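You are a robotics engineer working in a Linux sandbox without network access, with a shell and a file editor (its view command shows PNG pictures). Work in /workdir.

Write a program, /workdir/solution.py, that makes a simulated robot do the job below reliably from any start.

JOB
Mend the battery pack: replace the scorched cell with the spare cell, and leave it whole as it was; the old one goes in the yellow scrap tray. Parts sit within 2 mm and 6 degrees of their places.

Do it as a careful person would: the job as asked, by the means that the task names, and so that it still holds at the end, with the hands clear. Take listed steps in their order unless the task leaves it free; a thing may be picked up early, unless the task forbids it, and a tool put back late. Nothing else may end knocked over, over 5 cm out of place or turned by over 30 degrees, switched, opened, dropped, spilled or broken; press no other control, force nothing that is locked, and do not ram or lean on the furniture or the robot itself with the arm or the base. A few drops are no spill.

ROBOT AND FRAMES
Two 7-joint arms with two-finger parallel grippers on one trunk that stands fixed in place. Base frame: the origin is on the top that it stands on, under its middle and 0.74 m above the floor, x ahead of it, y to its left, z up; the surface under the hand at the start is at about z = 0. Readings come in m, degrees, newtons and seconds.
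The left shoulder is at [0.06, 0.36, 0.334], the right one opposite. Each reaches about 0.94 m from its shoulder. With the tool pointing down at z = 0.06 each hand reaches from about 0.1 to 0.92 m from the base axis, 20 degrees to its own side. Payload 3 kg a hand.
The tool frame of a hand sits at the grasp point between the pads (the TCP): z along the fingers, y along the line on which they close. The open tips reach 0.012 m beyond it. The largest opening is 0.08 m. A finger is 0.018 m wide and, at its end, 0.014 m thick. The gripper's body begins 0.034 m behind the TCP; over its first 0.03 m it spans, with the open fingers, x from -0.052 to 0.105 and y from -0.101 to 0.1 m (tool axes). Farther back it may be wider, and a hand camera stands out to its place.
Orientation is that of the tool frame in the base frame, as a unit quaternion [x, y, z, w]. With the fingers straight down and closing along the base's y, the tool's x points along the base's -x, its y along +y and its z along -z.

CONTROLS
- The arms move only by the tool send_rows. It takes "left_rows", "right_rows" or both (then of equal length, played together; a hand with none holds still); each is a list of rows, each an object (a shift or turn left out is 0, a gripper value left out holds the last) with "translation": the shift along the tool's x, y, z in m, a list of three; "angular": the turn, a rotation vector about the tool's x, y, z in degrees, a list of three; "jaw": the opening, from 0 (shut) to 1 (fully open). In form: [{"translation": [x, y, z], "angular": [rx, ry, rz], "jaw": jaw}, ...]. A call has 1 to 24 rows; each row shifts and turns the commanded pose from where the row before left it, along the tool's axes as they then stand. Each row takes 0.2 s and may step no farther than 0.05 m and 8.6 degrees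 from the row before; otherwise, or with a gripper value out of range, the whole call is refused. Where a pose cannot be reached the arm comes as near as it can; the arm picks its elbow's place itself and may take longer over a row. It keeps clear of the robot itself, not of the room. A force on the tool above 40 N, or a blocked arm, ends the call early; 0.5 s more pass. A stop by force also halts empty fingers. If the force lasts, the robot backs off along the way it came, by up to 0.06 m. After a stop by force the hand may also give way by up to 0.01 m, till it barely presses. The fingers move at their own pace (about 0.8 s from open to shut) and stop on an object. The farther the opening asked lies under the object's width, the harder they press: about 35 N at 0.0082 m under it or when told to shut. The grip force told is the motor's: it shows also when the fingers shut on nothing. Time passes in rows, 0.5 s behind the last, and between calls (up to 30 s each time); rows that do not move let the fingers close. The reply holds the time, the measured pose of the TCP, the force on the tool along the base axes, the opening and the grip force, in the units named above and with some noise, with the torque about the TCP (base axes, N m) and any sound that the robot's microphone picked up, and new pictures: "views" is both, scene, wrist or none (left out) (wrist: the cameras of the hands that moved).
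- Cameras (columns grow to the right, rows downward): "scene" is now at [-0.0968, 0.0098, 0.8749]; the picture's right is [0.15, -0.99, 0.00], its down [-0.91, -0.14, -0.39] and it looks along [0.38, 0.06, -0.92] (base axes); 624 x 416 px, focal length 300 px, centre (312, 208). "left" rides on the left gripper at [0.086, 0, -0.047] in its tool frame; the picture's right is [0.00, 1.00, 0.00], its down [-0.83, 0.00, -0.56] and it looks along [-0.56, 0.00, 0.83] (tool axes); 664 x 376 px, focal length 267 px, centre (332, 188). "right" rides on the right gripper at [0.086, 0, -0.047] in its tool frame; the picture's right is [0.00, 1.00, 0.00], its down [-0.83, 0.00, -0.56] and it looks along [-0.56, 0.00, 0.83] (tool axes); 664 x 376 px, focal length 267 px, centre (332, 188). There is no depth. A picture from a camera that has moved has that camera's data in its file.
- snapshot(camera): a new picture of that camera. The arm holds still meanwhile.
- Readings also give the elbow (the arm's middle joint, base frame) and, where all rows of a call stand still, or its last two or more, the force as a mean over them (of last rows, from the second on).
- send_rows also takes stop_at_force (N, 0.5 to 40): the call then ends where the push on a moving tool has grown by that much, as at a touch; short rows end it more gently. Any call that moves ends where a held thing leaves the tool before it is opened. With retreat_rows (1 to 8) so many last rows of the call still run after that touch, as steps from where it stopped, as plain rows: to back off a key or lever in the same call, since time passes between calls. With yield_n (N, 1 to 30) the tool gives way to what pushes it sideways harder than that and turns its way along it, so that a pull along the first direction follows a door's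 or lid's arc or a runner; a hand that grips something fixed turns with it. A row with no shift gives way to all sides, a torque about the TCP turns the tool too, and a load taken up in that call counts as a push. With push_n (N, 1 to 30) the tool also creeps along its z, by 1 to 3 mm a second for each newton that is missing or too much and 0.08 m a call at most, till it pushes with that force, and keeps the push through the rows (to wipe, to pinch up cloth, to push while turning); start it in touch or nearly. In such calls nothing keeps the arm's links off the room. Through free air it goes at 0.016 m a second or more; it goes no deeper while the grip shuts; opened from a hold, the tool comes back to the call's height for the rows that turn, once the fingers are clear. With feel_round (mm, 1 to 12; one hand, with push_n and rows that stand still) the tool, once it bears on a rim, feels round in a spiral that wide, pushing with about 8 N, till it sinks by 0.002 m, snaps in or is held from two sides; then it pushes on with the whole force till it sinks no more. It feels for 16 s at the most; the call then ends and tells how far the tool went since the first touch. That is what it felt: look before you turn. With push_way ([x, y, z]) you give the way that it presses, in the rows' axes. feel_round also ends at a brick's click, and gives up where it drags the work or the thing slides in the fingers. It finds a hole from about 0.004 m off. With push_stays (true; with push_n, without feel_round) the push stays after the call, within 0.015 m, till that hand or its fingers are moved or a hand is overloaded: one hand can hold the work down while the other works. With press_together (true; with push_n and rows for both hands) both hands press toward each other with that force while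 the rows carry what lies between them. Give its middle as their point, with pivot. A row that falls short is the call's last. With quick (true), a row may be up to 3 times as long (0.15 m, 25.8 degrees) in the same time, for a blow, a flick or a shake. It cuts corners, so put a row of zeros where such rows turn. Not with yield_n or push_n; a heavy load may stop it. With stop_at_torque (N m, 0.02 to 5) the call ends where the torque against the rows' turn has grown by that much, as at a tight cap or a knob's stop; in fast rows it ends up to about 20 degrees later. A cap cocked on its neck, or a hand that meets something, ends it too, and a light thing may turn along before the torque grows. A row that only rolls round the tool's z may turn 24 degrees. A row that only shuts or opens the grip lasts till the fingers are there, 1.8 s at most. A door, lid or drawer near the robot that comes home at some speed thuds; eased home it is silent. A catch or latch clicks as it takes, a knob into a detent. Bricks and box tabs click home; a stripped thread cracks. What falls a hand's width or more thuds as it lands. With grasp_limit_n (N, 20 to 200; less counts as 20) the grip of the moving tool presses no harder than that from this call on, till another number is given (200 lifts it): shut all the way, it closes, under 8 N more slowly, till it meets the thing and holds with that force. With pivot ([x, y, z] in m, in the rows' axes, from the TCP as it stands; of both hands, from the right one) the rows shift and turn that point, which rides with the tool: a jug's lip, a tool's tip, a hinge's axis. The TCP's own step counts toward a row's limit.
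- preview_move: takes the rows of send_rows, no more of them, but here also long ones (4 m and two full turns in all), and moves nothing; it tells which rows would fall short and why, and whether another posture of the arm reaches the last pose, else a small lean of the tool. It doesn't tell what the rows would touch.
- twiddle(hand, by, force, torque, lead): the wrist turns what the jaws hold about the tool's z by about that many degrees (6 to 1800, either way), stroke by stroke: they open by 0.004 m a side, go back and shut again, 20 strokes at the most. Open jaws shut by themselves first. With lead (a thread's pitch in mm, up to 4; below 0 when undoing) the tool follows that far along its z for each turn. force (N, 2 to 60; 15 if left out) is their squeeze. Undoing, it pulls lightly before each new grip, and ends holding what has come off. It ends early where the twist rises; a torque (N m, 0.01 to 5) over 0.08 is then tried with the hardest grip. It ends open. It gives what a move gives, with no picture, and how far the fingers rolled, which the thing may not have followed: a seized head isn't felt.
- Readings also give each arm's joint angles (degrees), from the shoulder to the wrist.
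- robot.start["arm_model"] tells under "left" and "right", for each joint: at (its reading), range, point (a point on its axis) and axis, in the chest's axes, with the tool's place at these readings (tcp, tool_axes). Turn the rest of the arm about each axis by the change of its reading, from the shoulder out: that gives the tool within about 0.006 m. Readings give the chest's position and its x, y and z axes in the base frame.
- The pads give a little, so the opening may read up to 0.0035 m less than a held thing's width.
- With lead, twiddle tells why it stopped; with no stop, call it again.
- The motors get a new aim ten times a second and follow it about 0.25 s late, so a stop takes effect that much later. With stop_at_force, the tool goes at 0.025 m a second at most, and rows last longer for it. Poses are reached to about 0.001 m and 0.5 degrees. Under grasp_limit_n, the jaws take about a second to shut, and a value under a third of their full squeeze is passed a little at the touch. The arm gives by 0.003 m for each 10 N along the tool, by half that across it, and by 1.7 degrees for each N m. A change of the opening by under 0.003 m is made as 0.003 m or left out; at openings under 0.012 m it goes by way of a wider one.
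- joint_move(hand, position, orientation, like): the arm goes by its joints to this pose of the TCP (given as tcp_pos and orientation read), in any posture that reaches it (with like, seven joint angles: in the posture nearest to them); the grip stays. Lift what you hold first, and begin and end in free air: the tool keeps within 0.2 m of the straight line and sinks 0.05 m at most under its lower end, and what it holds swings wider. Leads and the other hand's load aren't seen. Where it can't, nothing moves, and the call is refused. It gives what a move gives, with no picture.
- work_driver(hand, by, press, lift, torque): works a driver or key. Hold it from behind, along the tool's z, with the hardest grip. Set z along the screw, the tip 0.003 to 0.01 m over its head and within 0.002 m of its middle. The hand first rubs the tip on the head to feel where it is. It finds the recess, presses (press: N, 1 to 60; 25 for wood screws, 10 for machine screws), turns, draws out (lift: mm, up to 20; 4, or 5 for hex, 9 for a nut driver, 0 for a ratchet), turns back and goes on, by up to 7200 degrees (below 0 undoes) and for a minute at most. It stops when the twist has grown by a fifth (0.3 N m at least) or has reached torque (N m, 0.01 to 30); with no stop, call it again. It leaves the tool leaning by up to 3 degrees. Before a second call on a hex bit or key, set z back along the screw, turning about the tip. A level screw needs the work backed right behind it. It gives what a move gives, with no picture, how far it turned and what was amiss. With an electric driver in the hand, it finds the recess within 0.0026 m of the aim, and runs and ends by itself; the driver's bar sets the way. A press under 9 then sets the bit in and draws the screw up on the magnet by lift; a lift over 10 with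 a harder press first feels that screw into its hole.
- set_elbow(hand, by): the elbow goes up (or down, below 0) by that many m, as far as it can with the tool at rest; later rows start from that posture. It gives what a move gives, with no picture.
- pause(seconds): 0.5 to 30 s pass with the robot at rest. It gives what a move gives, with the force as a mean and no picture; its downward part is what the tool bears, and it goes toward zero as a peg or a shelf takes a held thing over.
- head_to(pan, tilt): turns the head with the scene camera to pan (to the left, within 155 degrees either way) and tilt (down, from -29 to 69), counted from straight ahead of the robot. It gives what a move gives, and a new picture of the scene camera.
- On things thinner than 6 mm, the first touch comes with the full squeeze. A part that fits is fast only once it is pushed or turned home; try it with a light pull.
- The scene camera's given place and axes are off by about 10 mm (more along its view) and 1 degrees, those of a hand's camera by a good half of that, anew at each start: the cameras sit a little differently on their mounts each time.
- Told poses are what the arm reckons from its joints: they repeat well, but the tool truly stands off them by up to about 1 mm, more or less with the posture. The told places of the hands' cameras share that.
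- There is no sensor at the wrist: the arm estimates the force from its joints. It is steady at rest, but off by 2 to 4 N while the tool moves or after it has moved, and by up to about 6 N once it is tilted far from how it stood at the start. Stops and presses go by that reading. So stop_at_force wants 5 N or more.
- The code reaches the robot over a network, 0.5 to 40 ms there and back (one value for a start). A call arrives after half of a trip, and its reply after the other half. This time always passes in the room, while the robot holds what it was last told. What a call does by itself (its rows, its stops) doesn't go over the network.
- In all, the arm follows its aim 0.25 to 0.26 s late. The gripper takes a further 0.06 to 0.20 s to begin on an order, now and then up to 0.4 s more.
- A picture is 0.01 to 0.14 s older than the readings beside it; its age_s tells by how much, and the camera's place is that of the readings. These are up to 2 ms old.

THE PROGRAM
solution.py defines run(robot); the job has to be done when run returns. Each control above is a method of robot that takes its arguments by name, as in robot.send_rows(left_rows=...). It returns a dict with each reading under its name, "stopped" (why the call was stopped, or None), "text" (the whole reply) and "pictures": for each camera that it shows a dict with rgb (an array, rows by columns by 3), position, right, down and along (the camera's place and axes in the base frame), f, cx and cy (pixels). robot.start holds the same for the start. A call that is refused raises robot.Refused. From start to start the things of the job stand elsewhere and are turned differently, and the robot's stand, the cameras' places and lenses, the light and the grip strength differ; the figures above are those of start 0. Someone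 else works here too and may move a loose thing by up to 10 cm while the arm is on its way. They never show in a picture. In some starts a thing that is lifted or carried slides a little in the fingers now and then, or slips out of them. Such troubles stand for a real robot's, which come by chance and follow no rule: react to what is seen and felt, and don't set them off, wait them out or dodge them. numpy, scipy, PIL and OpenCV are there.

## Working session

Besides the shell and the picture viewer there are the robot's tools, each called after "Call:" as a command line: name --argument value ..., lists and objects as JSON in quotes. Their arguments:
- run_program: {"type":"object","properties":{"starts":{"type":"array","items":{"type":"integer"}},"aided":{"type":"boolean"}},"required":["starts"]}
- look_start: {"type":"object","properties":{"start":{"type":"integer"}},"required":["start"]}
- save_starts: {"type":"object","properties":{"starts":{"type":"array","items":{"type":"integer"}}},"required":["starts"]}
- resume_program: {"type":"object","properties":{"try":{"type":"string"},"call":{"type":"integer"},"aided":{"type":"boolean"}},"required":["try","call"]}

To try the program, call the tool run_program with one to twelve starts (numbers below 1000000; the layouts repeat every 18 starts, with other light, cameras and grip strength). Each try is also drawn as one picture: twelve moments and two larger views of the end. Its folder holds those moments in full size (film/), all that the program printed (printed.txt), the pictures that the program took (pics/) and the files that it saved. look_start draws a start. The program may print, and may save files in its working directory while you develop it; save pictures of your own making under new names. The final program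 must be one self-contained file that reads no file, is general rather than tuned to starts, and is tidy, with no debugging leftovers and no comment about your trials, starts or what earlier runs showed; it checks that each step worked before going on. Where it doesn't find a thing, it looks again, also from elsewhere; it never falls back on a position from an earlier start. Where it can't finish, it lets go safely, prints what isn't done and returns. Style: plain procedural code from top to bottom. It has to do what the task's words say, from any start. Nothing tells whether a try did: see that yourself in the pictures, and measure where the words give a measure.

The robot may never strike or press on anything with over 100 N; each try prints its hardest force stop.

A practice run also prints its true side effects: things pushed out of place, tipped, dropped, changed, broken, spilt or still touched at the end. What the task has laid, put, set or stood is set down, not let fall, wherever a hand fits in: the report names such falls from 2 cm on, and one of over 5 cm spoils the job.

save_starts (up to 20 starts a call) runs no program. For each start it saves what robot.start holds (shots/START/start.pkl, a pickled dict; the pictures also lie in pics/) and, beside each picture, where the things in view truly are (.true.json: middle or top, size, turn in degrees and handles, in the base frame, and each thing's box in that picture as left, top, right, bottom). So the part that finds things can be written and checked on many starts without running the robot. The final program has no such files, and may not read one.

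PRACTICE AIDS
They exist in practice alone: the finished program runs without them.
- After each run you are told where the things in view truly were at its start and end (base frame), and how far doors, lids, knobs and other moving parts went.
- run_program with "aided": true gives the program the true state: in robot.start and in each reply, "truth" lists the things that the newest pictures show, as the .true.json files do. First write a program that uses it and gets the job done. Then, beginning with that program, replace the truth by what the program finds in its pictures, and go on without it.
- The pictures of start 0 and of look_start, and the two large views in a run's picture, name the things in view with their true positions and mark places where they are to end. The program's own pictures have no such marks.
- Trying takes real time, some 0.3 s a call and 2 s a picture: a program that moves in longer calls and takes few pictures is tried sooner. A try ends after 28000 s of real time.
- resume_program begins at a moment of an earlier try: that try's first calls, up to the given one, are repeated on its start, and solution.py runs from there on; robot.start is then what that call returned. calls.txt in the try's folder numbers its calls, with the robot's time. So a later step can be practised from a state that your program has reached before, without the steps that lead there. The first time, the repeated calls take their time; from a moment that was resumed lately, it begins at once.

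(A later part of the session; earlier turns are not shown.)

```bash
cd /workdir; ls; ls src runs; cat src/a_head.py src/b_arm.py src/c_move.py
```

```text
base.py
kin.py
main.py
montage.py
pics
rot.py
runs
shots
solution.py
src
start0
t1.py
t2.py
t3.py
tri.py
v
runs:
002_start0
003_start0
004_start0
005_start0
006_start0
007_start0
008_start0
009_start13
009_start5
010_start13
011_start13

src:
a_head.py
b_arm.py
c_move.py
t_plan.py
"""Mend the battery pack: cover off, board off, swap the scorched cell, board and cover back on."""
import cv2
import numpy as np
from scipy import ndimage
from scipy.optimize import least_squares
from scipy.spatial.transform import Rotation

HANDS = ("left", "right")
OTHER = {"left": "right", "right": "left"}
UP = np.array([0.0, 0.0, 1.0])
state = {}


class Trouble(Exception):
    """A step that did not work."""


# ---------------------------------------------------------------- geometry

def rot_z(degrees):
    c, s = np.cos(np.radians(degrees)), np.sin(np.radians(degrees))
    o = np.zeros_like(c)
    return np.stack([c, -s, o, s, c, o, o, o, o + 1], -1).reshape(np.shape(c) + (3, 3))


def rot_y(degrees):
    c, s = np.cos(np.radians(degrees)), np.sin(np.radians(degrees))
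    o = np.zeros_like(c)
    return np.stack([c, o, s, o, o + 1, o, -s, o, c], -1).reshape(np.shape(c) + (3, 3))


def frame(position, axes):
    T = np.eye(4)
    T[:3, :3], T[:3, 3] = axes, position
    return T


def flat(x, y, z, yaw):
    """The frame of a thing that lies level."""
    return frame([x, y, z], rot_z(yaw))


def shift(x=0.0, y=0.0, z=0.0):
    return frame([x, y, z], np.eye(3))


def twist(vector):
    """A frame from a shift and a rotation vector."""
    return frame(vector[:3], Rotation.from_rotvec(vector[3:6]).as_matrix())


def inverse(T):
    return frame(-T[:3, :3].T @ T[:3, 3], T[:3, :3].T)


def apply(T, points):
    return np.asarray(points) @ T[:3, :3].T + T[:3, 3]


def yaw_of(T):
    return np.degrees(np.arctan2(T[1, 1], T[0, 1])) - 90.0


def wrap(degrees):
    return (degrees + 180.0) % 360.0 - 180.0


def difference(A, B):
    """Distance (m) and angle (degrees) between two frames."""
    turn = Rotation.from_matrix(A[:3, :3].T @ B[:3, :3]).magnitude()
    return np.linalg.norm(A[:3, 3] - B[:3, 3]), np.degrees(turn)


def downward(x, y, z, heading, lean=0.0):
    """A tool frame with the fingers down; the hand camera looks towards heading."""
    return frame([x, y, z], rot_z(heading) @ rot_y(180.0 - lean))


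def at_height(T, z):
    return shift(z=z - T[2, 3]) @ T


# ---------------------------------------------------------------- the arms' shape and reach
# The right arm is modelled; the left one is its mirror image.

MIRROR = {"right": np.array([1.0, 1.0, 1.0]), "left": np.array([1.0, -1.0, 1.0])}
SHOULDER = np.array([0.06, -0.36, 0.334])
UPPER_ARM = np.array([0.0825, 0.0, 0.316])
FOREARM = np.array([-0.0825, 0.0, 0.384])
WRIST = np.array([-0.088, 0.0, 0.207])
LIMITS = np.array([[-164, 164], [-99, 99], [-164, 164], [6, 174], [-164, 164], [-33, 179], [-209, 119]])
LINK_BALLS = [np.array(balls) for balls in (
    [(0, -0.065, 0, 0.062), (0, 0.065, 0, 0.062), (0, 0.03, -0.08, 0.065), (0, -0.03, -0.08, 0.06)],
    [(0, 0, 0.08, 0.07), (0, 0, 0.15, 0.062), (0.015, 0, 0.22, 0.066)],
    [(0, 0.055, 0, 0.06), (0, -0.055, 0, 0.06), (-0.05, 0, 0.06, 0.066), (-0.0825, 0, 0.13, 0.06),
     (-0.0825, 0, 0.19, 0.06)],
    [(0, 0.05, -0.15, 0.05), (0, 0.085, -0.1, 0.04), (0, 0.088, -0.05, 0.042), (0, 0.08, 0, 0.05)],
    [(0, 0.005, 0, 0.056), (-0.045, 0, 0, 0.056), (-0.088, 0, -0.04, 0.047), (-0.088, 0, 0.01, 0.049),
     (-0.088, 0, 0.06, 0.049)],
    [(0, -0.075, -0.066, 0.035), (0, -0.04, -0.066, 0.035), (0, 0.04, -0.066, 0.035), (0, 0.075, -0.066, 0.035),
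     (0, 0, -0.115, 0.049), (-0.022, 0, -0.062, 0.033), (0.045, 0, -0.075, 0.02), (0.09, 0, -0.056, 0.022),
     (0, -0.035, -0.01, 0.022), (0, 0.035, -0.01, 0.022)])]
RADII = np.concatenate([balls[:, 3] for balls in LINK_BALLS])
LINK = np.concatenate([[i] * len(balls) for i, balls in enumerate(LINK_BALLS)])
FIXED_BALLS = np.array(
    [(0.06, side * 0.36, z, r) for side in (1, -1) for z, r in ((0.03, 0.075), (0.1, 0.066), (0.18, 0.062))]
    + [(-0.02, side * y, 0.04, 0.075) for side in (1, -1) for y in (0.33, 0.39)]
    + [(0, 0, 0.02, 0.056), (0, 0, 0.07, 0.04), (0.05, 0.012, 0.098, 0.024), (0.05, -0.012, 0.098, 0.024),
       (0.015, 0, 0.1, 0.034)]
    + [(-0.18 * (z - 0.11), 0, z, 0.024) for z in np.arange(0.14, 0.85, 0.035)])
WORK_LIMIT = 0.70
LEAFLET_HALF_WIDTH, LEAFLET_HEIGHT, LEAFLET_SLOPE = 0.21, 0.265, np.radians(62.0)
MARGIN = 0.01
PARKED = np.array([-25.0, -22.0, 0.0, 131.0, 0.0, 71.0, -25.0])


def link_frames(q):
    q = np.asarray(q, float)
    r1 = rot_z(q[..., 0])
    r3 = r1 @ rot_y(q[..., 1]) @ rot_z(q[..., 2])
    r4 = r3 @ rot_y(q[..., 3])
    r5 = r4 @ rot_z(q[..., 4])
    r6 = r5 @ rot_y(q[..., 5])
    elbow = SHOULDER + r3 @ UPPER_ARM
    wrist = elbow + r4 @ FOREARM
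    shoulder = np.broadcast_to(SHOULDER, elbow.shape)
    return [(shoulder, r1), (shoulder, r3), (elbow, r4), (wrist, r5), (wrist, r6),
            (wrist + r6 @ WRIST, r6 @ rot_z(q[..., 6]))]


def tool_at(hand, q):
    position, axes = link_frames(q)[-1]
    m = MIRROR[hand]
    return frame(position * m, axes * m * m[:, None])


def arm_balls(hand, q):
    balls = [p[..., None, :] + b[:, :3] @ np.swapaxes(axes, -1, -2) for (p, axes), b in zip(link_frames(q), LINK_BALLS)]
    return np.concatenate(balls, -2) * MIRROR[hand]


def postures(hand, T):
    """Joint angles that reach the tool frame with the elbow up, the most natural first."""
    m = MIRROR[hand]
    position, axes = T[:3, 3] * m, T[:3, :3] * m * m[:, None]
    out = position - 0.207 * axes[:, 2] - SHOULDER
    middle = wrap(np.degrees(np.arctan2(out[1], out[0])) - yaw_of(axes) + 45.0) - 45.0
    q7 = middle + np.concatenate([np.arange(-4, 4.1, 0.5), np.arange(6, 57, 2.0), -np.arange(6, 57, 2.0)])
    r6 = axes @ rot_z(-q7)
    reach = position - r6 @ WRIST - SHOULDER
    a, b = np.linalg.norm(UPPER_ARM), np.linalg.norm(FOREARM)
    bend = ((reach ** 2).sum(-1) - a * a - b * b) / (2 * a * b)
    q4 = np.degrees(np.arccos(np.clip(bend, -1, 1)) + np.arctan2(UPPER_ARM[0], UPPER_ARM[2])
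                    - np.arctan2(FOREARM[0], FOREARM[2]))
    d4 = rot_y(-q4) @ UPPER_ARM + FOREARM
    d6 = np.einsum("nji,nj->ni", r6, reach)
    roll = -d6[:, 1] / d4[:, 0]
    q5 = np.degrees(np.arcsin(np.clip(roll, -1, 1)))
    q6 = wrap(np.degrees(np.arctan2(d4[:, 0] * np.cos(np.radians(q5)), d4[:, 2]) - np.arctan2(d6[:, 0], d6[:, 2])))
    r3 = r6 @ rot_y(-q6) @ rot_z(-q5) @ rot_y(-q4)
    sign = np.where(r3[:, 2, 0] <= 0, 1.0, -1.0)
    q2 = sign * np.degrees(np.arccos(np.clip(r3[:, 2, 2], -1, 1)))
    q1 = np.degrees(np.arctan2(sign * r3[:, 1, 2], sign * r3[:, 0, 2]))
    q3 = np.degrees(np.arctan2(sign * r3[:, 2, 1], -sign * r3[:, 2, 0]))
    q = np.stack([q1, q2, q3, q4, q5, q6, q7], -1)
    spare = np.minimum(q - LIMITS[:, 0], LIMITS[:, 1] - q)
    good = (abs(bend) < 0.97) & (abs(roll) < 0.75) & (abs(q3) < 45) & (spare.min(-1) > 3.5)
    awkward = (q3 / 30) ** 2 + (q5 / 30) ** 2 + (np.clip(7 - spare, 0, None) ** 2).sum(-1) / 4
    return q[good][np.argsort(awkward[good])]


def ball_gap(A, a_radii, B, b_radii):
    distance = np.linalg.norm(A[..., :, None, :] - B[..., None, :, :], axis=-1)
    return (distance - a_radii[:, None] - b_radii).min((-1, -2))


def room_gap(balls, radii):
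    """Gap to the leaflet's stand, the walls and the robot's fixed parts."""
    gap = WORK_LIMIT - balls[..., :2].max(-1)
    if state.get("leaflet") is not None:
        x, y, z = np.moveaxis(apply(inverse(state["leaflet"]), balls), -1, 0)
        face = z * np.cos(LEAFLET_SLOPE) - y * np.sin(LEAFLET_SLOPE)
        gap = np.minimum(gap, np.maximum(face, np.maximum(abs(x) - LEAFLET_HALF_WIDTH, z - LEAFLET_HEIGHT)) - 0.005)
    return np.minimum((gap - radii).min(-1), ball_gap(balls, radii, FIXED_BALLS[:, :3], FIXED_BALLS[:, 3]))


def clearance(hand, q, other_q=PARKED, load=0.0):
    """The least gap round the arm at these joint angles; load is the half length of what it holds."""
    balls = arm_balls(hand, q)
    outer, radii = balls[..., LINK >= 2, :], RADII[LINK >= 2]
    far, far_radii = balls[..., LINK >= 4, :], RADII[LINK >= 4]
    if load:
        position, axes = link_frames(q)[-1]
        line = np.outer(np.linspace(-1, 1, 7), [load, 0, 0]) + [0, 0, 0.008]
        held = (position[..., None, :] + line @ np.swapaxes(axes, -1, -2)) * MIRROR[hand]
        outer, radii = np.concatenate([outer, held], -2), np.append(radii, [0.022] * 7)
    gap = np.minimum(room_gap(outer, radii), ball_gap(outer, radii, arm_balls(OTHER[hand], other_q), RADII))
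    return np.minimum(gap, ball_gap(far, far_radii, balls[..., LINK <= 1, :], RADII[LINK <= 1]) + 0.01)


def posture(hand, T, other_q=PARKED, load=0.0, margin=MARGIN):
    """The most natural joint angles that reach the tool frame and keep clear, or None."""
    q = postures(hand, T)
    for some in (q[:1], q[1::3]):
        if len(some):
            clear = clearance(hand, some, other_q, load) > margin
            if clear.any():
                return some[clear][0]
    return None


def reaches(hand, frames, load=0.0, margin=MARGIN):
    return all(posture(hand, T, load=load, margin=margin) is not None for T in frames)


# ---------------------------------------------------------------- moving

def call(name, **arguments):
    reply = getattr(state["robot"], name)(**arguments)
    if "left_tcp_pos" in reply:
        state["reply"] = reply
    return reply


def reading(hand, name):
    return np.array(state["reply"][hand + "_" + name], float)


def tool(hand):
    return frame(reading(hand, "tcp_pos"), Rotation.from_quat(reading(hand, "orientation")).as_matrix())


def joints(hand):
    return reading(hand, "joint angles")


def heard(sound):
    return any("heard" in line and sound in line for line in state["reply"]["text"].split("\n"))


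def straight(hand, goal, step=0.02, opening=None, rest=0, **options):
    """Moves the tool along a line. Tells whether the move ran through without a stop."""
    start = tool(hand)
    way = goal[:3, 3] - start[:3, 3]
    turn = Rotation.from_matrix(start[:3, :3].T @ goal[:3, :3]).as_rotvec()
    count = int(np.clip(np.ceil(max(np.linalg.norm(way) / step, np.degrees(np.linalg.norm(turn)) / 5)), 1, 24 - rest))
    rows = []
    for i in range(count):
        axes = start[:3, :3] @ Rotation.from_rotvec(turn * i / count).as_matrix()
        rows.append({"translation": (axes.T @ way / count).tolist(), "angular": np.degrees(turn / count).tolist()})
        if opening is not None:
            rows[-1]["jaw"] = opening / 0.08
    reply = call("send_rows", **{hand + "_rows": rows + [{}] * rest}, **options)
    return not reply["stopped"]


def settle(hand, goal, step=0.02, opening=None, within=0.0005):
    """Moves the tool along a line and corrects what is left over."""
    for _ in range(4):
        if not straight(hand, goal, step, opening):
            raise Trouble("the %s hand met something" % hand)
        distance, angle = difference(tool(hand), goal)
        if distance < within and angle < 700 * within:
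            return
    if distance > 0.003 or angle > 2:
        raise Trouble("the %s hand does not reach its place" % hand)


def set_opening(hand, opening, **options):
    call("send_rows", **{hand + "_rows": [{"jaw": opening / 0.08}]}, **options)
    return float(reading(hand, "width"))


def legs(hand, start, end, load, depth=0):
    """Splits a move by the joints until the tool keeps its height on each leg."""
    A, B, M = tool_at(hand, start), tool_at(hand, end), tool_at(hand, (start + end) / 2)
    low, high = sorted((A[2, 3], B[2, 3]))
    if depth > 2 or (M[2, 3] > low - 0.004 and (not load or M[2, 3] < high + 0.008)):
        return [end]
    middle = postures(hand, at_height(M, (low + high) / 2))
    if not len(middle):
        return [end]
    return legs(hand, start, middle[0], load, depth + 1) + legs(hand, middle[0], end, load, depth + 1)


def route(hand, start, end, other_q, load):
    """Joint angles to pass through on a clear way from start to end, or None."""
    A, B = tool_at(hand, start), tool_at(hand, end)
    floor = min(A[2, 3], B[2, 3], 0.1) - 0.007
    need = min(MARGIN, clearance(hand, np.array([start, end]), other_q, load).min() - 0.002)
    detours = [[]]
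    M = tool_at(hand, (start + end) / 2)
    for dx, dy in ((0.05, 0), (-0.05, 0), (0, 0.06), (0, -0.06), (0.1, 0), (-0.1, 0)):
        detours += [[shift(dx, dy) @ at_height(M, max(M[2, 3], floor + 0.007))], [shift(dx, dy) @ A], [shift(dx, dy) @ B]]
    for z in (0.14, 0.22, 0.34):
        a, b = at_height(A, max(z, A[2, 3])), at_height(B, max(z, B[2, 3]))
        detours += [[a], [b], [a, b]]
    for detour in detours:
        stops = [postures(hand, T) for T in detour]
        if not all(len(q) for q in stops):
            continue
        path = [start]
        for q in [q[0] for q in stops] + [end]:
            path += legs(hand, path[-1], q, load)
        fine = np.vstack([np.linspace(p, q, 3 + int(abs(q - p).max() / 3)) for p, q in zip(path, path[1:])])
        if link_frames(fine)[-1][0][:, 2].min() > floor and clearance(hand, fine, other_q, load).min() > need:
            return path[1:]
    return None


def go_to_joints(hand, end, goal, load=0.0):
    path = route(hand, joints(hand), end, joints(OTHER[hand]), load)
    if path is None:
        raise Trouble("there is no clear way for the %s hand" % hand)
    for q in path:
        T = goal if q is path[-1] else tool_at(hand, q)
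        try:
            reply = call("joint_move", hand=hand, position=T[:3, 3].tolist(),
                         orientation=Rotation.from_matrix(T[:3, :3]).as_quat().tolist(), like=q.tolist())
        except state["robot"].Refused as refusal:
            raise Trouble("the %s arm refused a move: %s" % (hand, refusal))
        if reply["stopped"]:
            raise Trouble("the %s arm was stopped: %s" % (hand, reply["stopped"]))


def rise(hand, z):
    if tool(hand)[2, 3] < z - 0.003:
        straight(hand, at_height(tool(hand), z))


def park(hand):
    if abs(joints(hand) - PARKED).max() > 15:
        rise(hand, 0.06)
        go_to_joints(hand, PARKED, tool_at(hand, PARKED))


def travel(hand, goal, load=0.0, alone=True):
    """Takes the tool through free air to the goal; alone, the other arm is parked first."""
    if alone:
        park(OTHER[hand])
    end = posture(hand, goal, joints(OTHER[hand]), load, MARGIN / 2)
    if end is None:
        raise Trouble("the %s hand cannot reach its next place" % hand)
    distance, angle = difference(tool(hand), goal)
    if distance < 0.03 and angle < 5 and abs(joints(hand) - end).max() < 20:
        straight(hand, goal)
    else:
        go_to_joints(hand, end, goal, load)
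```

```bash
cd /workdir; cat src/t_plan.py; cat base.py; cat rot.py; cat tri.py; cat shots/0/pics/000_scene.true.json | head -150
```

```text
import json,time
np.set_printoptions(suppress=True,linewidth=200,precision=3)
print(tool_at('left',PARKED))
def two_hands(pack):
    best=None
    for holder in HANDS:
        puller=OTHER[holder]
        for end in (0,180):
            F=pack@flat(0,0,0,end)
            for lean in (8,15,0):
                hold=F@downward(0.12,0,0.022,180,lean)
                qh=posture(holder,at_height(hold,0.04))
                if qh is None or not reaches(holder,[hold,at_height(hold,0.06)]): continue
                for s in (0,-0.015,-0.03):
                    pull=F@downward(s,0,0.025,0)
                    qs=[posture(puller,at_height(pull,z),qh,margin=0.012) for z in (0.025,0.06)]
                    if any(q is None for q in qs): continue
                    g=min(clearance(puller,np.array(qs),qh).min(),clearance(holder,qh,qs[0]),0.025)-2e-4*max(abs(q[[2,4]]).max() for q in qs+[qh])
                    if best is None or g>best[0]: best=(round(g,4),holder,end,lean,s,np.round(qh),np.round(qs[1]))
    return best
for i in range(18):
    T={t['name']:t for t in json.load(open(f'../shots/{i}/pics/000_scene.true.json'))['things']}
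    c=T['battery pack shell']['centre']; pack=flat(c[0],c[1],0,T['battery pack shell']['yaw'])
    c=T['leaflet']['centre']; state['leaflet']=flat(c[0],c[1],0,T['leaflet']['yaw'])@shift(y=-0.0965)
    t=time.time(); b=two_hands(pack)
    print(i,b,round(time.time()-t,2),{h[0]:[int(any(reaches(h,[pack@downward(s,0,z,e) for z in (0.02,0.06)]) for e in (0,180))) for s in (-0.072,0,0.072)] for h in HANDS})
import numpy as np
from scipy.spatial.transform import Rotation as Rot

class S: pass
def pose(r,h):
    return np.array(r[h+'_tcp_pos'],float), Rot.from_quat(r[h+'_orientation']).as_matrix()
def down(yaw, pitch=0.0, roll=0.0):
    # yaw: heading of the direction that the camera looks to (tool -x). pitch>0 leans the fingers toward that heading
    R0=np.diag([-1.,1,-1])
    return Rot.from_euler('z',yaw,degrees=True).as_matrix()@Rot.from_euler('y',-pitch,degrees=True).as_matrix()@Rot.from_euler('x',roll,degrees=True).as_matrix()@R0
def rows_to(p0,R0,p1,R1,step=0.04,ang=8.0,jaw=None):
    rv=Rot.from_matrix(R0.T@R1).as_rotvec()
    n=int(max(1,np.ceil(np.linalg.norm(p1-p0)/step),np.ceil(np.degrees(np.linalg.norm(rv))/ang)))
    rows=[]
    for i in range(n):
        Ri=R0@Rot.from_rotvec(rv*i/n).as_matrix()
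        row={'translation':(Ri.T@(p1-p0)/n).tolist(),'angular':np.degrees(rv/n).tolist()}
        if jaw is not None: row['jaw']=jaw
        rows.append(row)
    return rows
def send(robot,h,rows,**kw):
    for i in range(0,len(rows),24):
        S.r=robot.send_rows(**{h+'_rows':rows[i:i+24]},**kw)
        if S.r['stopped']: print('STOP',S.r['stopped']); break
    return S.r
def move(robot,h,p,R=None,step=0.04,ang=8.0,jaw=None,**kw):
    p0,R0=pose(S.r,h)
    if R is None: R=R0
    p=np.array(p,float)
    r=send(robot,h,rows_to(p0,R0,p,R,step,ang,jaw),**kw)
    p1,R1=pose(r,h)
    print(h,'to',np.round(p,4),'err mm',np.round((p1-p)*1000,1),'deg',round(np.degrees(Rot.from_matrix(R.T@R1).magnitude()),2),'F',r[h+'_force'],'w',r[h+'_width'],'t',r['time_s'],'q',np.round(r[h+'_joint angles'])); extra(r)
    return r
def grip(robot,h,w,n=1,**kw):
    r=send(robot,h,[{'jaw':w/0.08}]*n,**kw)
    print(h,'grip',w,'->',r[h+'_width'],r[h+'_grasp_force'],'F',r[h+'_force'],'t',r['time_s'])
    return r
CAM=np.array([0.086,0,-0.047]); ALONG=np.array([-0.5633,0,0.8262])
def view_pose(target,yaw,elev,dist):
    # camera looks at target, heading yaw, elev degrees below the horizontal
    R=down(yaw,55.7-elev)
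    c=np.array(target)-dist*R@ALONG
    return c-R@CAM,R
def truth(r):
    return {t['name']:t for t in (r['truth']['things'] if isinstance(r['truth'],dict) else r['truth'])}
Z=np.array([0,0,1.])
def unit(a): return np.array([np.cos(np.radians(a)),np.sin(np.radians(a)),0])
def show(r,names=('battery pack shell','pack cover')):
    for t in r.get('truth',[]):
        if names is None or t['name'] in names: print('    ',t['name'],t.get('centre'),t['size'],t['yaw'],t.get('tilt'),t.get('foot_top_z'))
def extra(r):
    for l in r['text'].split('\n'):
        if not l.startswith(('left_','right_','chest','head','time_s')) and 'joints allow' not in l: print('    >>',l)
def preview(robot,h,p,R):
    p0,R0=pose(S.r,h)
    r=robot.preview_move(**{h+'_rows':rows_to(p0,R0,np.array(p),R,0.02,8)[:24]})
    print(r['text']); return r
def rot(ax,t):
    x,y,z=ax; K=np.array([[0,-z,y],[z,0,-x],[-y,x,0]])
    return np.eye(3)+np.sin(t)*K+(1-np.cos(t))*K@K
def load_arms(start):
    S.arm={}
    o=np.array(start['chest position']); A=np.array(start['chest axes']).T
    for h in ('left','right'):
        m=start['arm_model'][h]
        ax=np.array(m['axis'])@A.T
        Rt=Rot.from_matrix(A@np.array(m['tool_axes']).T).as_matrix()
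        S.arm[h]=dict(at=np.array(m['at']),lim=np.array(m['range']),pt=np.array(m['point'])@A.T+o,ax=ax/np.linalg.norm(ax,axis=1)[:,None],tcp=A@np.array(m['tcp'])+o,R=Rt)
def fk(h,q):
    m=S.arm[h]; R=np.eye(3); t=np.zeros(3); P=[];A=[]
    for i in range(7):
        P.append(R@m['pt'][i]+t); A.append(R@m['ax'][i])
        Q=rot(m['ax'][i],np.radians(q[i]-m['at'][i]))
        t=R@(m['pt'][i]-Q@m['pt'][i])+t; R=R@Q
    return R@m['tcp']+t,R@m['R'],np.array(P),np.array(A)
def ik(h,p,R,q0=None,j3=0.0):
    m=S.arm[h]
    if q0 is None:
        d=p-m['pt'][0]; az=np.degrees(np.arctan2(d[1],d[0])); s=m['ax'][0][2]
        hd=np.degrees(np.arctan2(R[1,1],R[0,1]))-90
        j7=-s*(hd-az); j7=(j7+225)%360-225
        q0=np.array([s*az-j3,25,j3,140,0,15,j7])
    q=np.array(q0,float); q[2]=j3; free=[0,1,3,4,5,6]
    for it in range(60):
        pp,RR,P,A=fk(h,q)
        e=np.r_[p-pp,0.3*Rot.from_matrix(R@RR.T).as_rotvec()]
        if np.linalg.norm(e)<1e-5: break
        J=np.vstack([np.cross(A,pp-P).T,0.3*A.T])[:,free]
        dq=np.degrees(np.linalg.solve(J.T@J+1e-5*np.eye(6),J.T@e))
        q[free]+=dq*min(1,20/np.abs(dq).max())
    else: return q,-99
    return q,min((q-m['lim'][:,0]).min(),(m['lim'][:,1]-q).min())
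def jmove(robot,h,p,R,j3=0.0):
    p=np.array(p,float)
    q,mg=ik(h,p,R,j3=j3)
    r=S.r=robot.joint_move(hand=h,position=p.tolist(),orientation=Rot.from_matrix(R).as_quat().tolist(),like=q.tolist())
    p1,R1=pose(r,h)
    print(h,'jmove',np.round(p,4),'err mm',np.round((p1-p)*1000,1),'deg',round(np.degrees(Rot.from_matrix(R.T@R1).magnitude()),2),'like',np.round(q),'got',np.round(r[h+'_joint angles']),'t',r['time_s']); extra(r)
    return r
def ik5(h,p,R,j5,q0=None):
    m=S.arm[h]
    if q0 is None:
        q0,_=ik(h,p,R)
    q=np.array(q0,float); free=[0,1,2,3,5,6]
    for tgt in np.linspace(q[4],j5,int(abs(j5-q[4])/15)+2)[1:]:
        q[6]-=tgt-q[4] if False else 0
        q[4]=tgt
        for it in range(60):
            pp,RR,P,A=fk(h,q)
            e=np.r_[p-pp,0.3*Rot.from_matrix(R@RR.T).as_rotvec()]
            if np.linalg.norm(e)<1e-5: break
            J=np.vstack([np.cross(A,pp-P).T,0.3*A.T])[:,free]
            dq=np.degrees(np.linalg.solve(J.T@J+1e-5*np.eye(6),J.T@e))
            q[free]+=dq*min(1,15/np.abs(dq).max())
        else: return q,-99
    return q,min((q-m['lim'][:,0]).min(),(m['lim'][:,1]-q).min())
def jq(robot,h,q):
    p,R,_,_=fk(h,q)
    r=S.r=robot.joint_move(hand=h,position=p.tolist(),orientation=Rot.from_matrix(R).as_quat().tolist(),like=list(map(float,q)))
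    return r
import sys,numpy as np
from PIL import Image
# montage of wrist pictures, turned upright, brightened
out,cols,scale,gam=sys.argv[1],int(sys.argv[2]),float(sys.argv[3]),float(sys.argv[4])
ims=[]
for f in sys.argv[5:]:
    i=Image.open(f).convert('RGB')
    if 'scene' not in f and 'film' not in f: i=i.rotate(180)
    i=Image.fromarray((255*(np.asarray(i)/255.)**gam).astype(np.uint8))
    ims.append(i.resize((int(i.width*scale),int(i.height*scale)),Image.BICUBIC))
w=max(i.width for i in ims);h=max(i.height for i in ims)
M=Image.new('RGB',(w*cols,h*((len(ims)+cols-1)//cols)))
for k,i in enumerate(ims): M.paste(i,((k%cols)*w,(k//cols)*h))
M.save(out)
import json,numpy as np
np.set_printoptions(suppress=True,precision=4)
def ray(f,x,y,k,cols=2,sc=1.4,W=929,H=526):
    c=json.load(open(f)); x=(x-(k%cols)*W)/sc; y=(y-(k//cols)*H)/sc
    x=664-x; y=376-y
    d=np.array(c['along'])+np.array(c['right'])*(x-c['cx'])/c['f']+np.array(c['down'])*(y-c['cy'])/c['f']
    return np.array(c['position']),d/np.linalg.norm(d)
def onz(r,z=0): return r[0]+r[1]*(z-r[0][2])/r[1][2]
def ony(r,y=0): return r[0]+r[1]*(y-r[0][1])/r[1][1]
def onx(r,y=0): return r[0]+r[1]*(y-r[0][0])/r[1][0]
def tri(*rs):
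    A=sum(np.eye(3)-np.outer(d,d) for p,d in rs); b=sum((np.eye(3)-np.outer(d,d))@p for p,d in rs)
    return np.linalg.solve(A,b)
if __name__=='__main__':
    F=['runs/011_start13/pics/%03d_right.json'%i for i in (5,7,9,11,17)]
    R=lambda k,x,y: ray(F[k],x,y,k)
    print('plate front top',ony(R(4,183,1308),0),ony(R(4,183,1318),0),'pole',ony(R(4,115,1305)),ony(R(4,0,1090)),ony(R(4,132,1305)))
    print('plate corners',tri(R(0,437,320),R(2,437,823),R(3,1075,950)),tri(R(0,483,320),R(2,483,823),R(3,1143,917)))
    print('foot',onz(R(0,460,370)),onz(R(2,460,862)),ony(R(4,181,1350)))
    print('left wall',onz(R(3,1465,752)),onz(R(3,1850,888)),onz(R(4,400,1268)))
    print('far wall',onz(R(4,785,1575)),onz(R(4,640,1400)))
    print('back edge',onz(R(0,400,322)))
    print('left base',onz(R(0,750,412)),onz(R(0,660,380)),onz(R(0,633,318)),onz(R(0,797,385)))
    print('leaflet',onz(R(4,472,1423)),onz(R(4,628,1428)),ony(R(4,623,1203),-0.145))
    for n,(x,y) in dict(tip=(415,1130),cam=(358,1085),camlo=(366,1095),camtop=(366,1077),box0=(437,1100),box1=(437,1078),body0=(395,1095),body1=(425,1095)).items(): print(n,ony(R(4,x,y),0.36)-[0.4,0.36,0.4])
{"time_s": 0.0, "things": [{"name": "battery pack shell", "centre": [0.283, 0.005, 0.016], "size": [0.26, 0.034, 0.031], "yaw": -53.0, "tilt": 0, "foot_top_z": [0.0, 0.031], "box": [295, 180, 374, 229]}, {"name": "spare cell", "centre": [0.214, -0.267, 0.009], "size": [0.064, 0.018, 0.018], "yaw": 174.0, "tilt": 0, "foot_top_z": [0.0, 0.018], "box": [419, 228, 428, 250]}, {"name": "pack cover", "centre": [0.283, 0.005, 0.02], "size": [0.215, 0.034, 0.023], "yaw": -53.0, "tilt": 0, "foot_top_z": [0.008, 0.031], "box": [302, 183, 368, 225]}, {"name": "scrap", "top": [0.285, 0.25, 0.004], "size": [0.124, 0.079], "yaw": -52.0}, {"name": "leaflet",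 "centre": [0.532, 0.058, 0.133], "size": [0.42, 0.193, 0.265], "yaw": -91.0, "tilt": 0, "foot_top_z": [0.0, 0.265], "box": [260, 56, 413, 171]}, {"name": "spare cell rest", "centre": [0.278, -0.165, 0.003], "size": [0.076, 0.036, 0.007], "yaw": -90.0, "tilt": 0, "foot_top_z": [0.0, 0.007], "box": [376, 208, 402, 222]}, {"name": "yellow scrap tray", "centre": [0.285, 0.25, 0.013], "size": [0.13, 0.085, 0.025], "yaw": -52.0, "tilt": 0, "foot_top_z": [0.0, 0.025], "box": [234, 174, 282, 214]}]}
```

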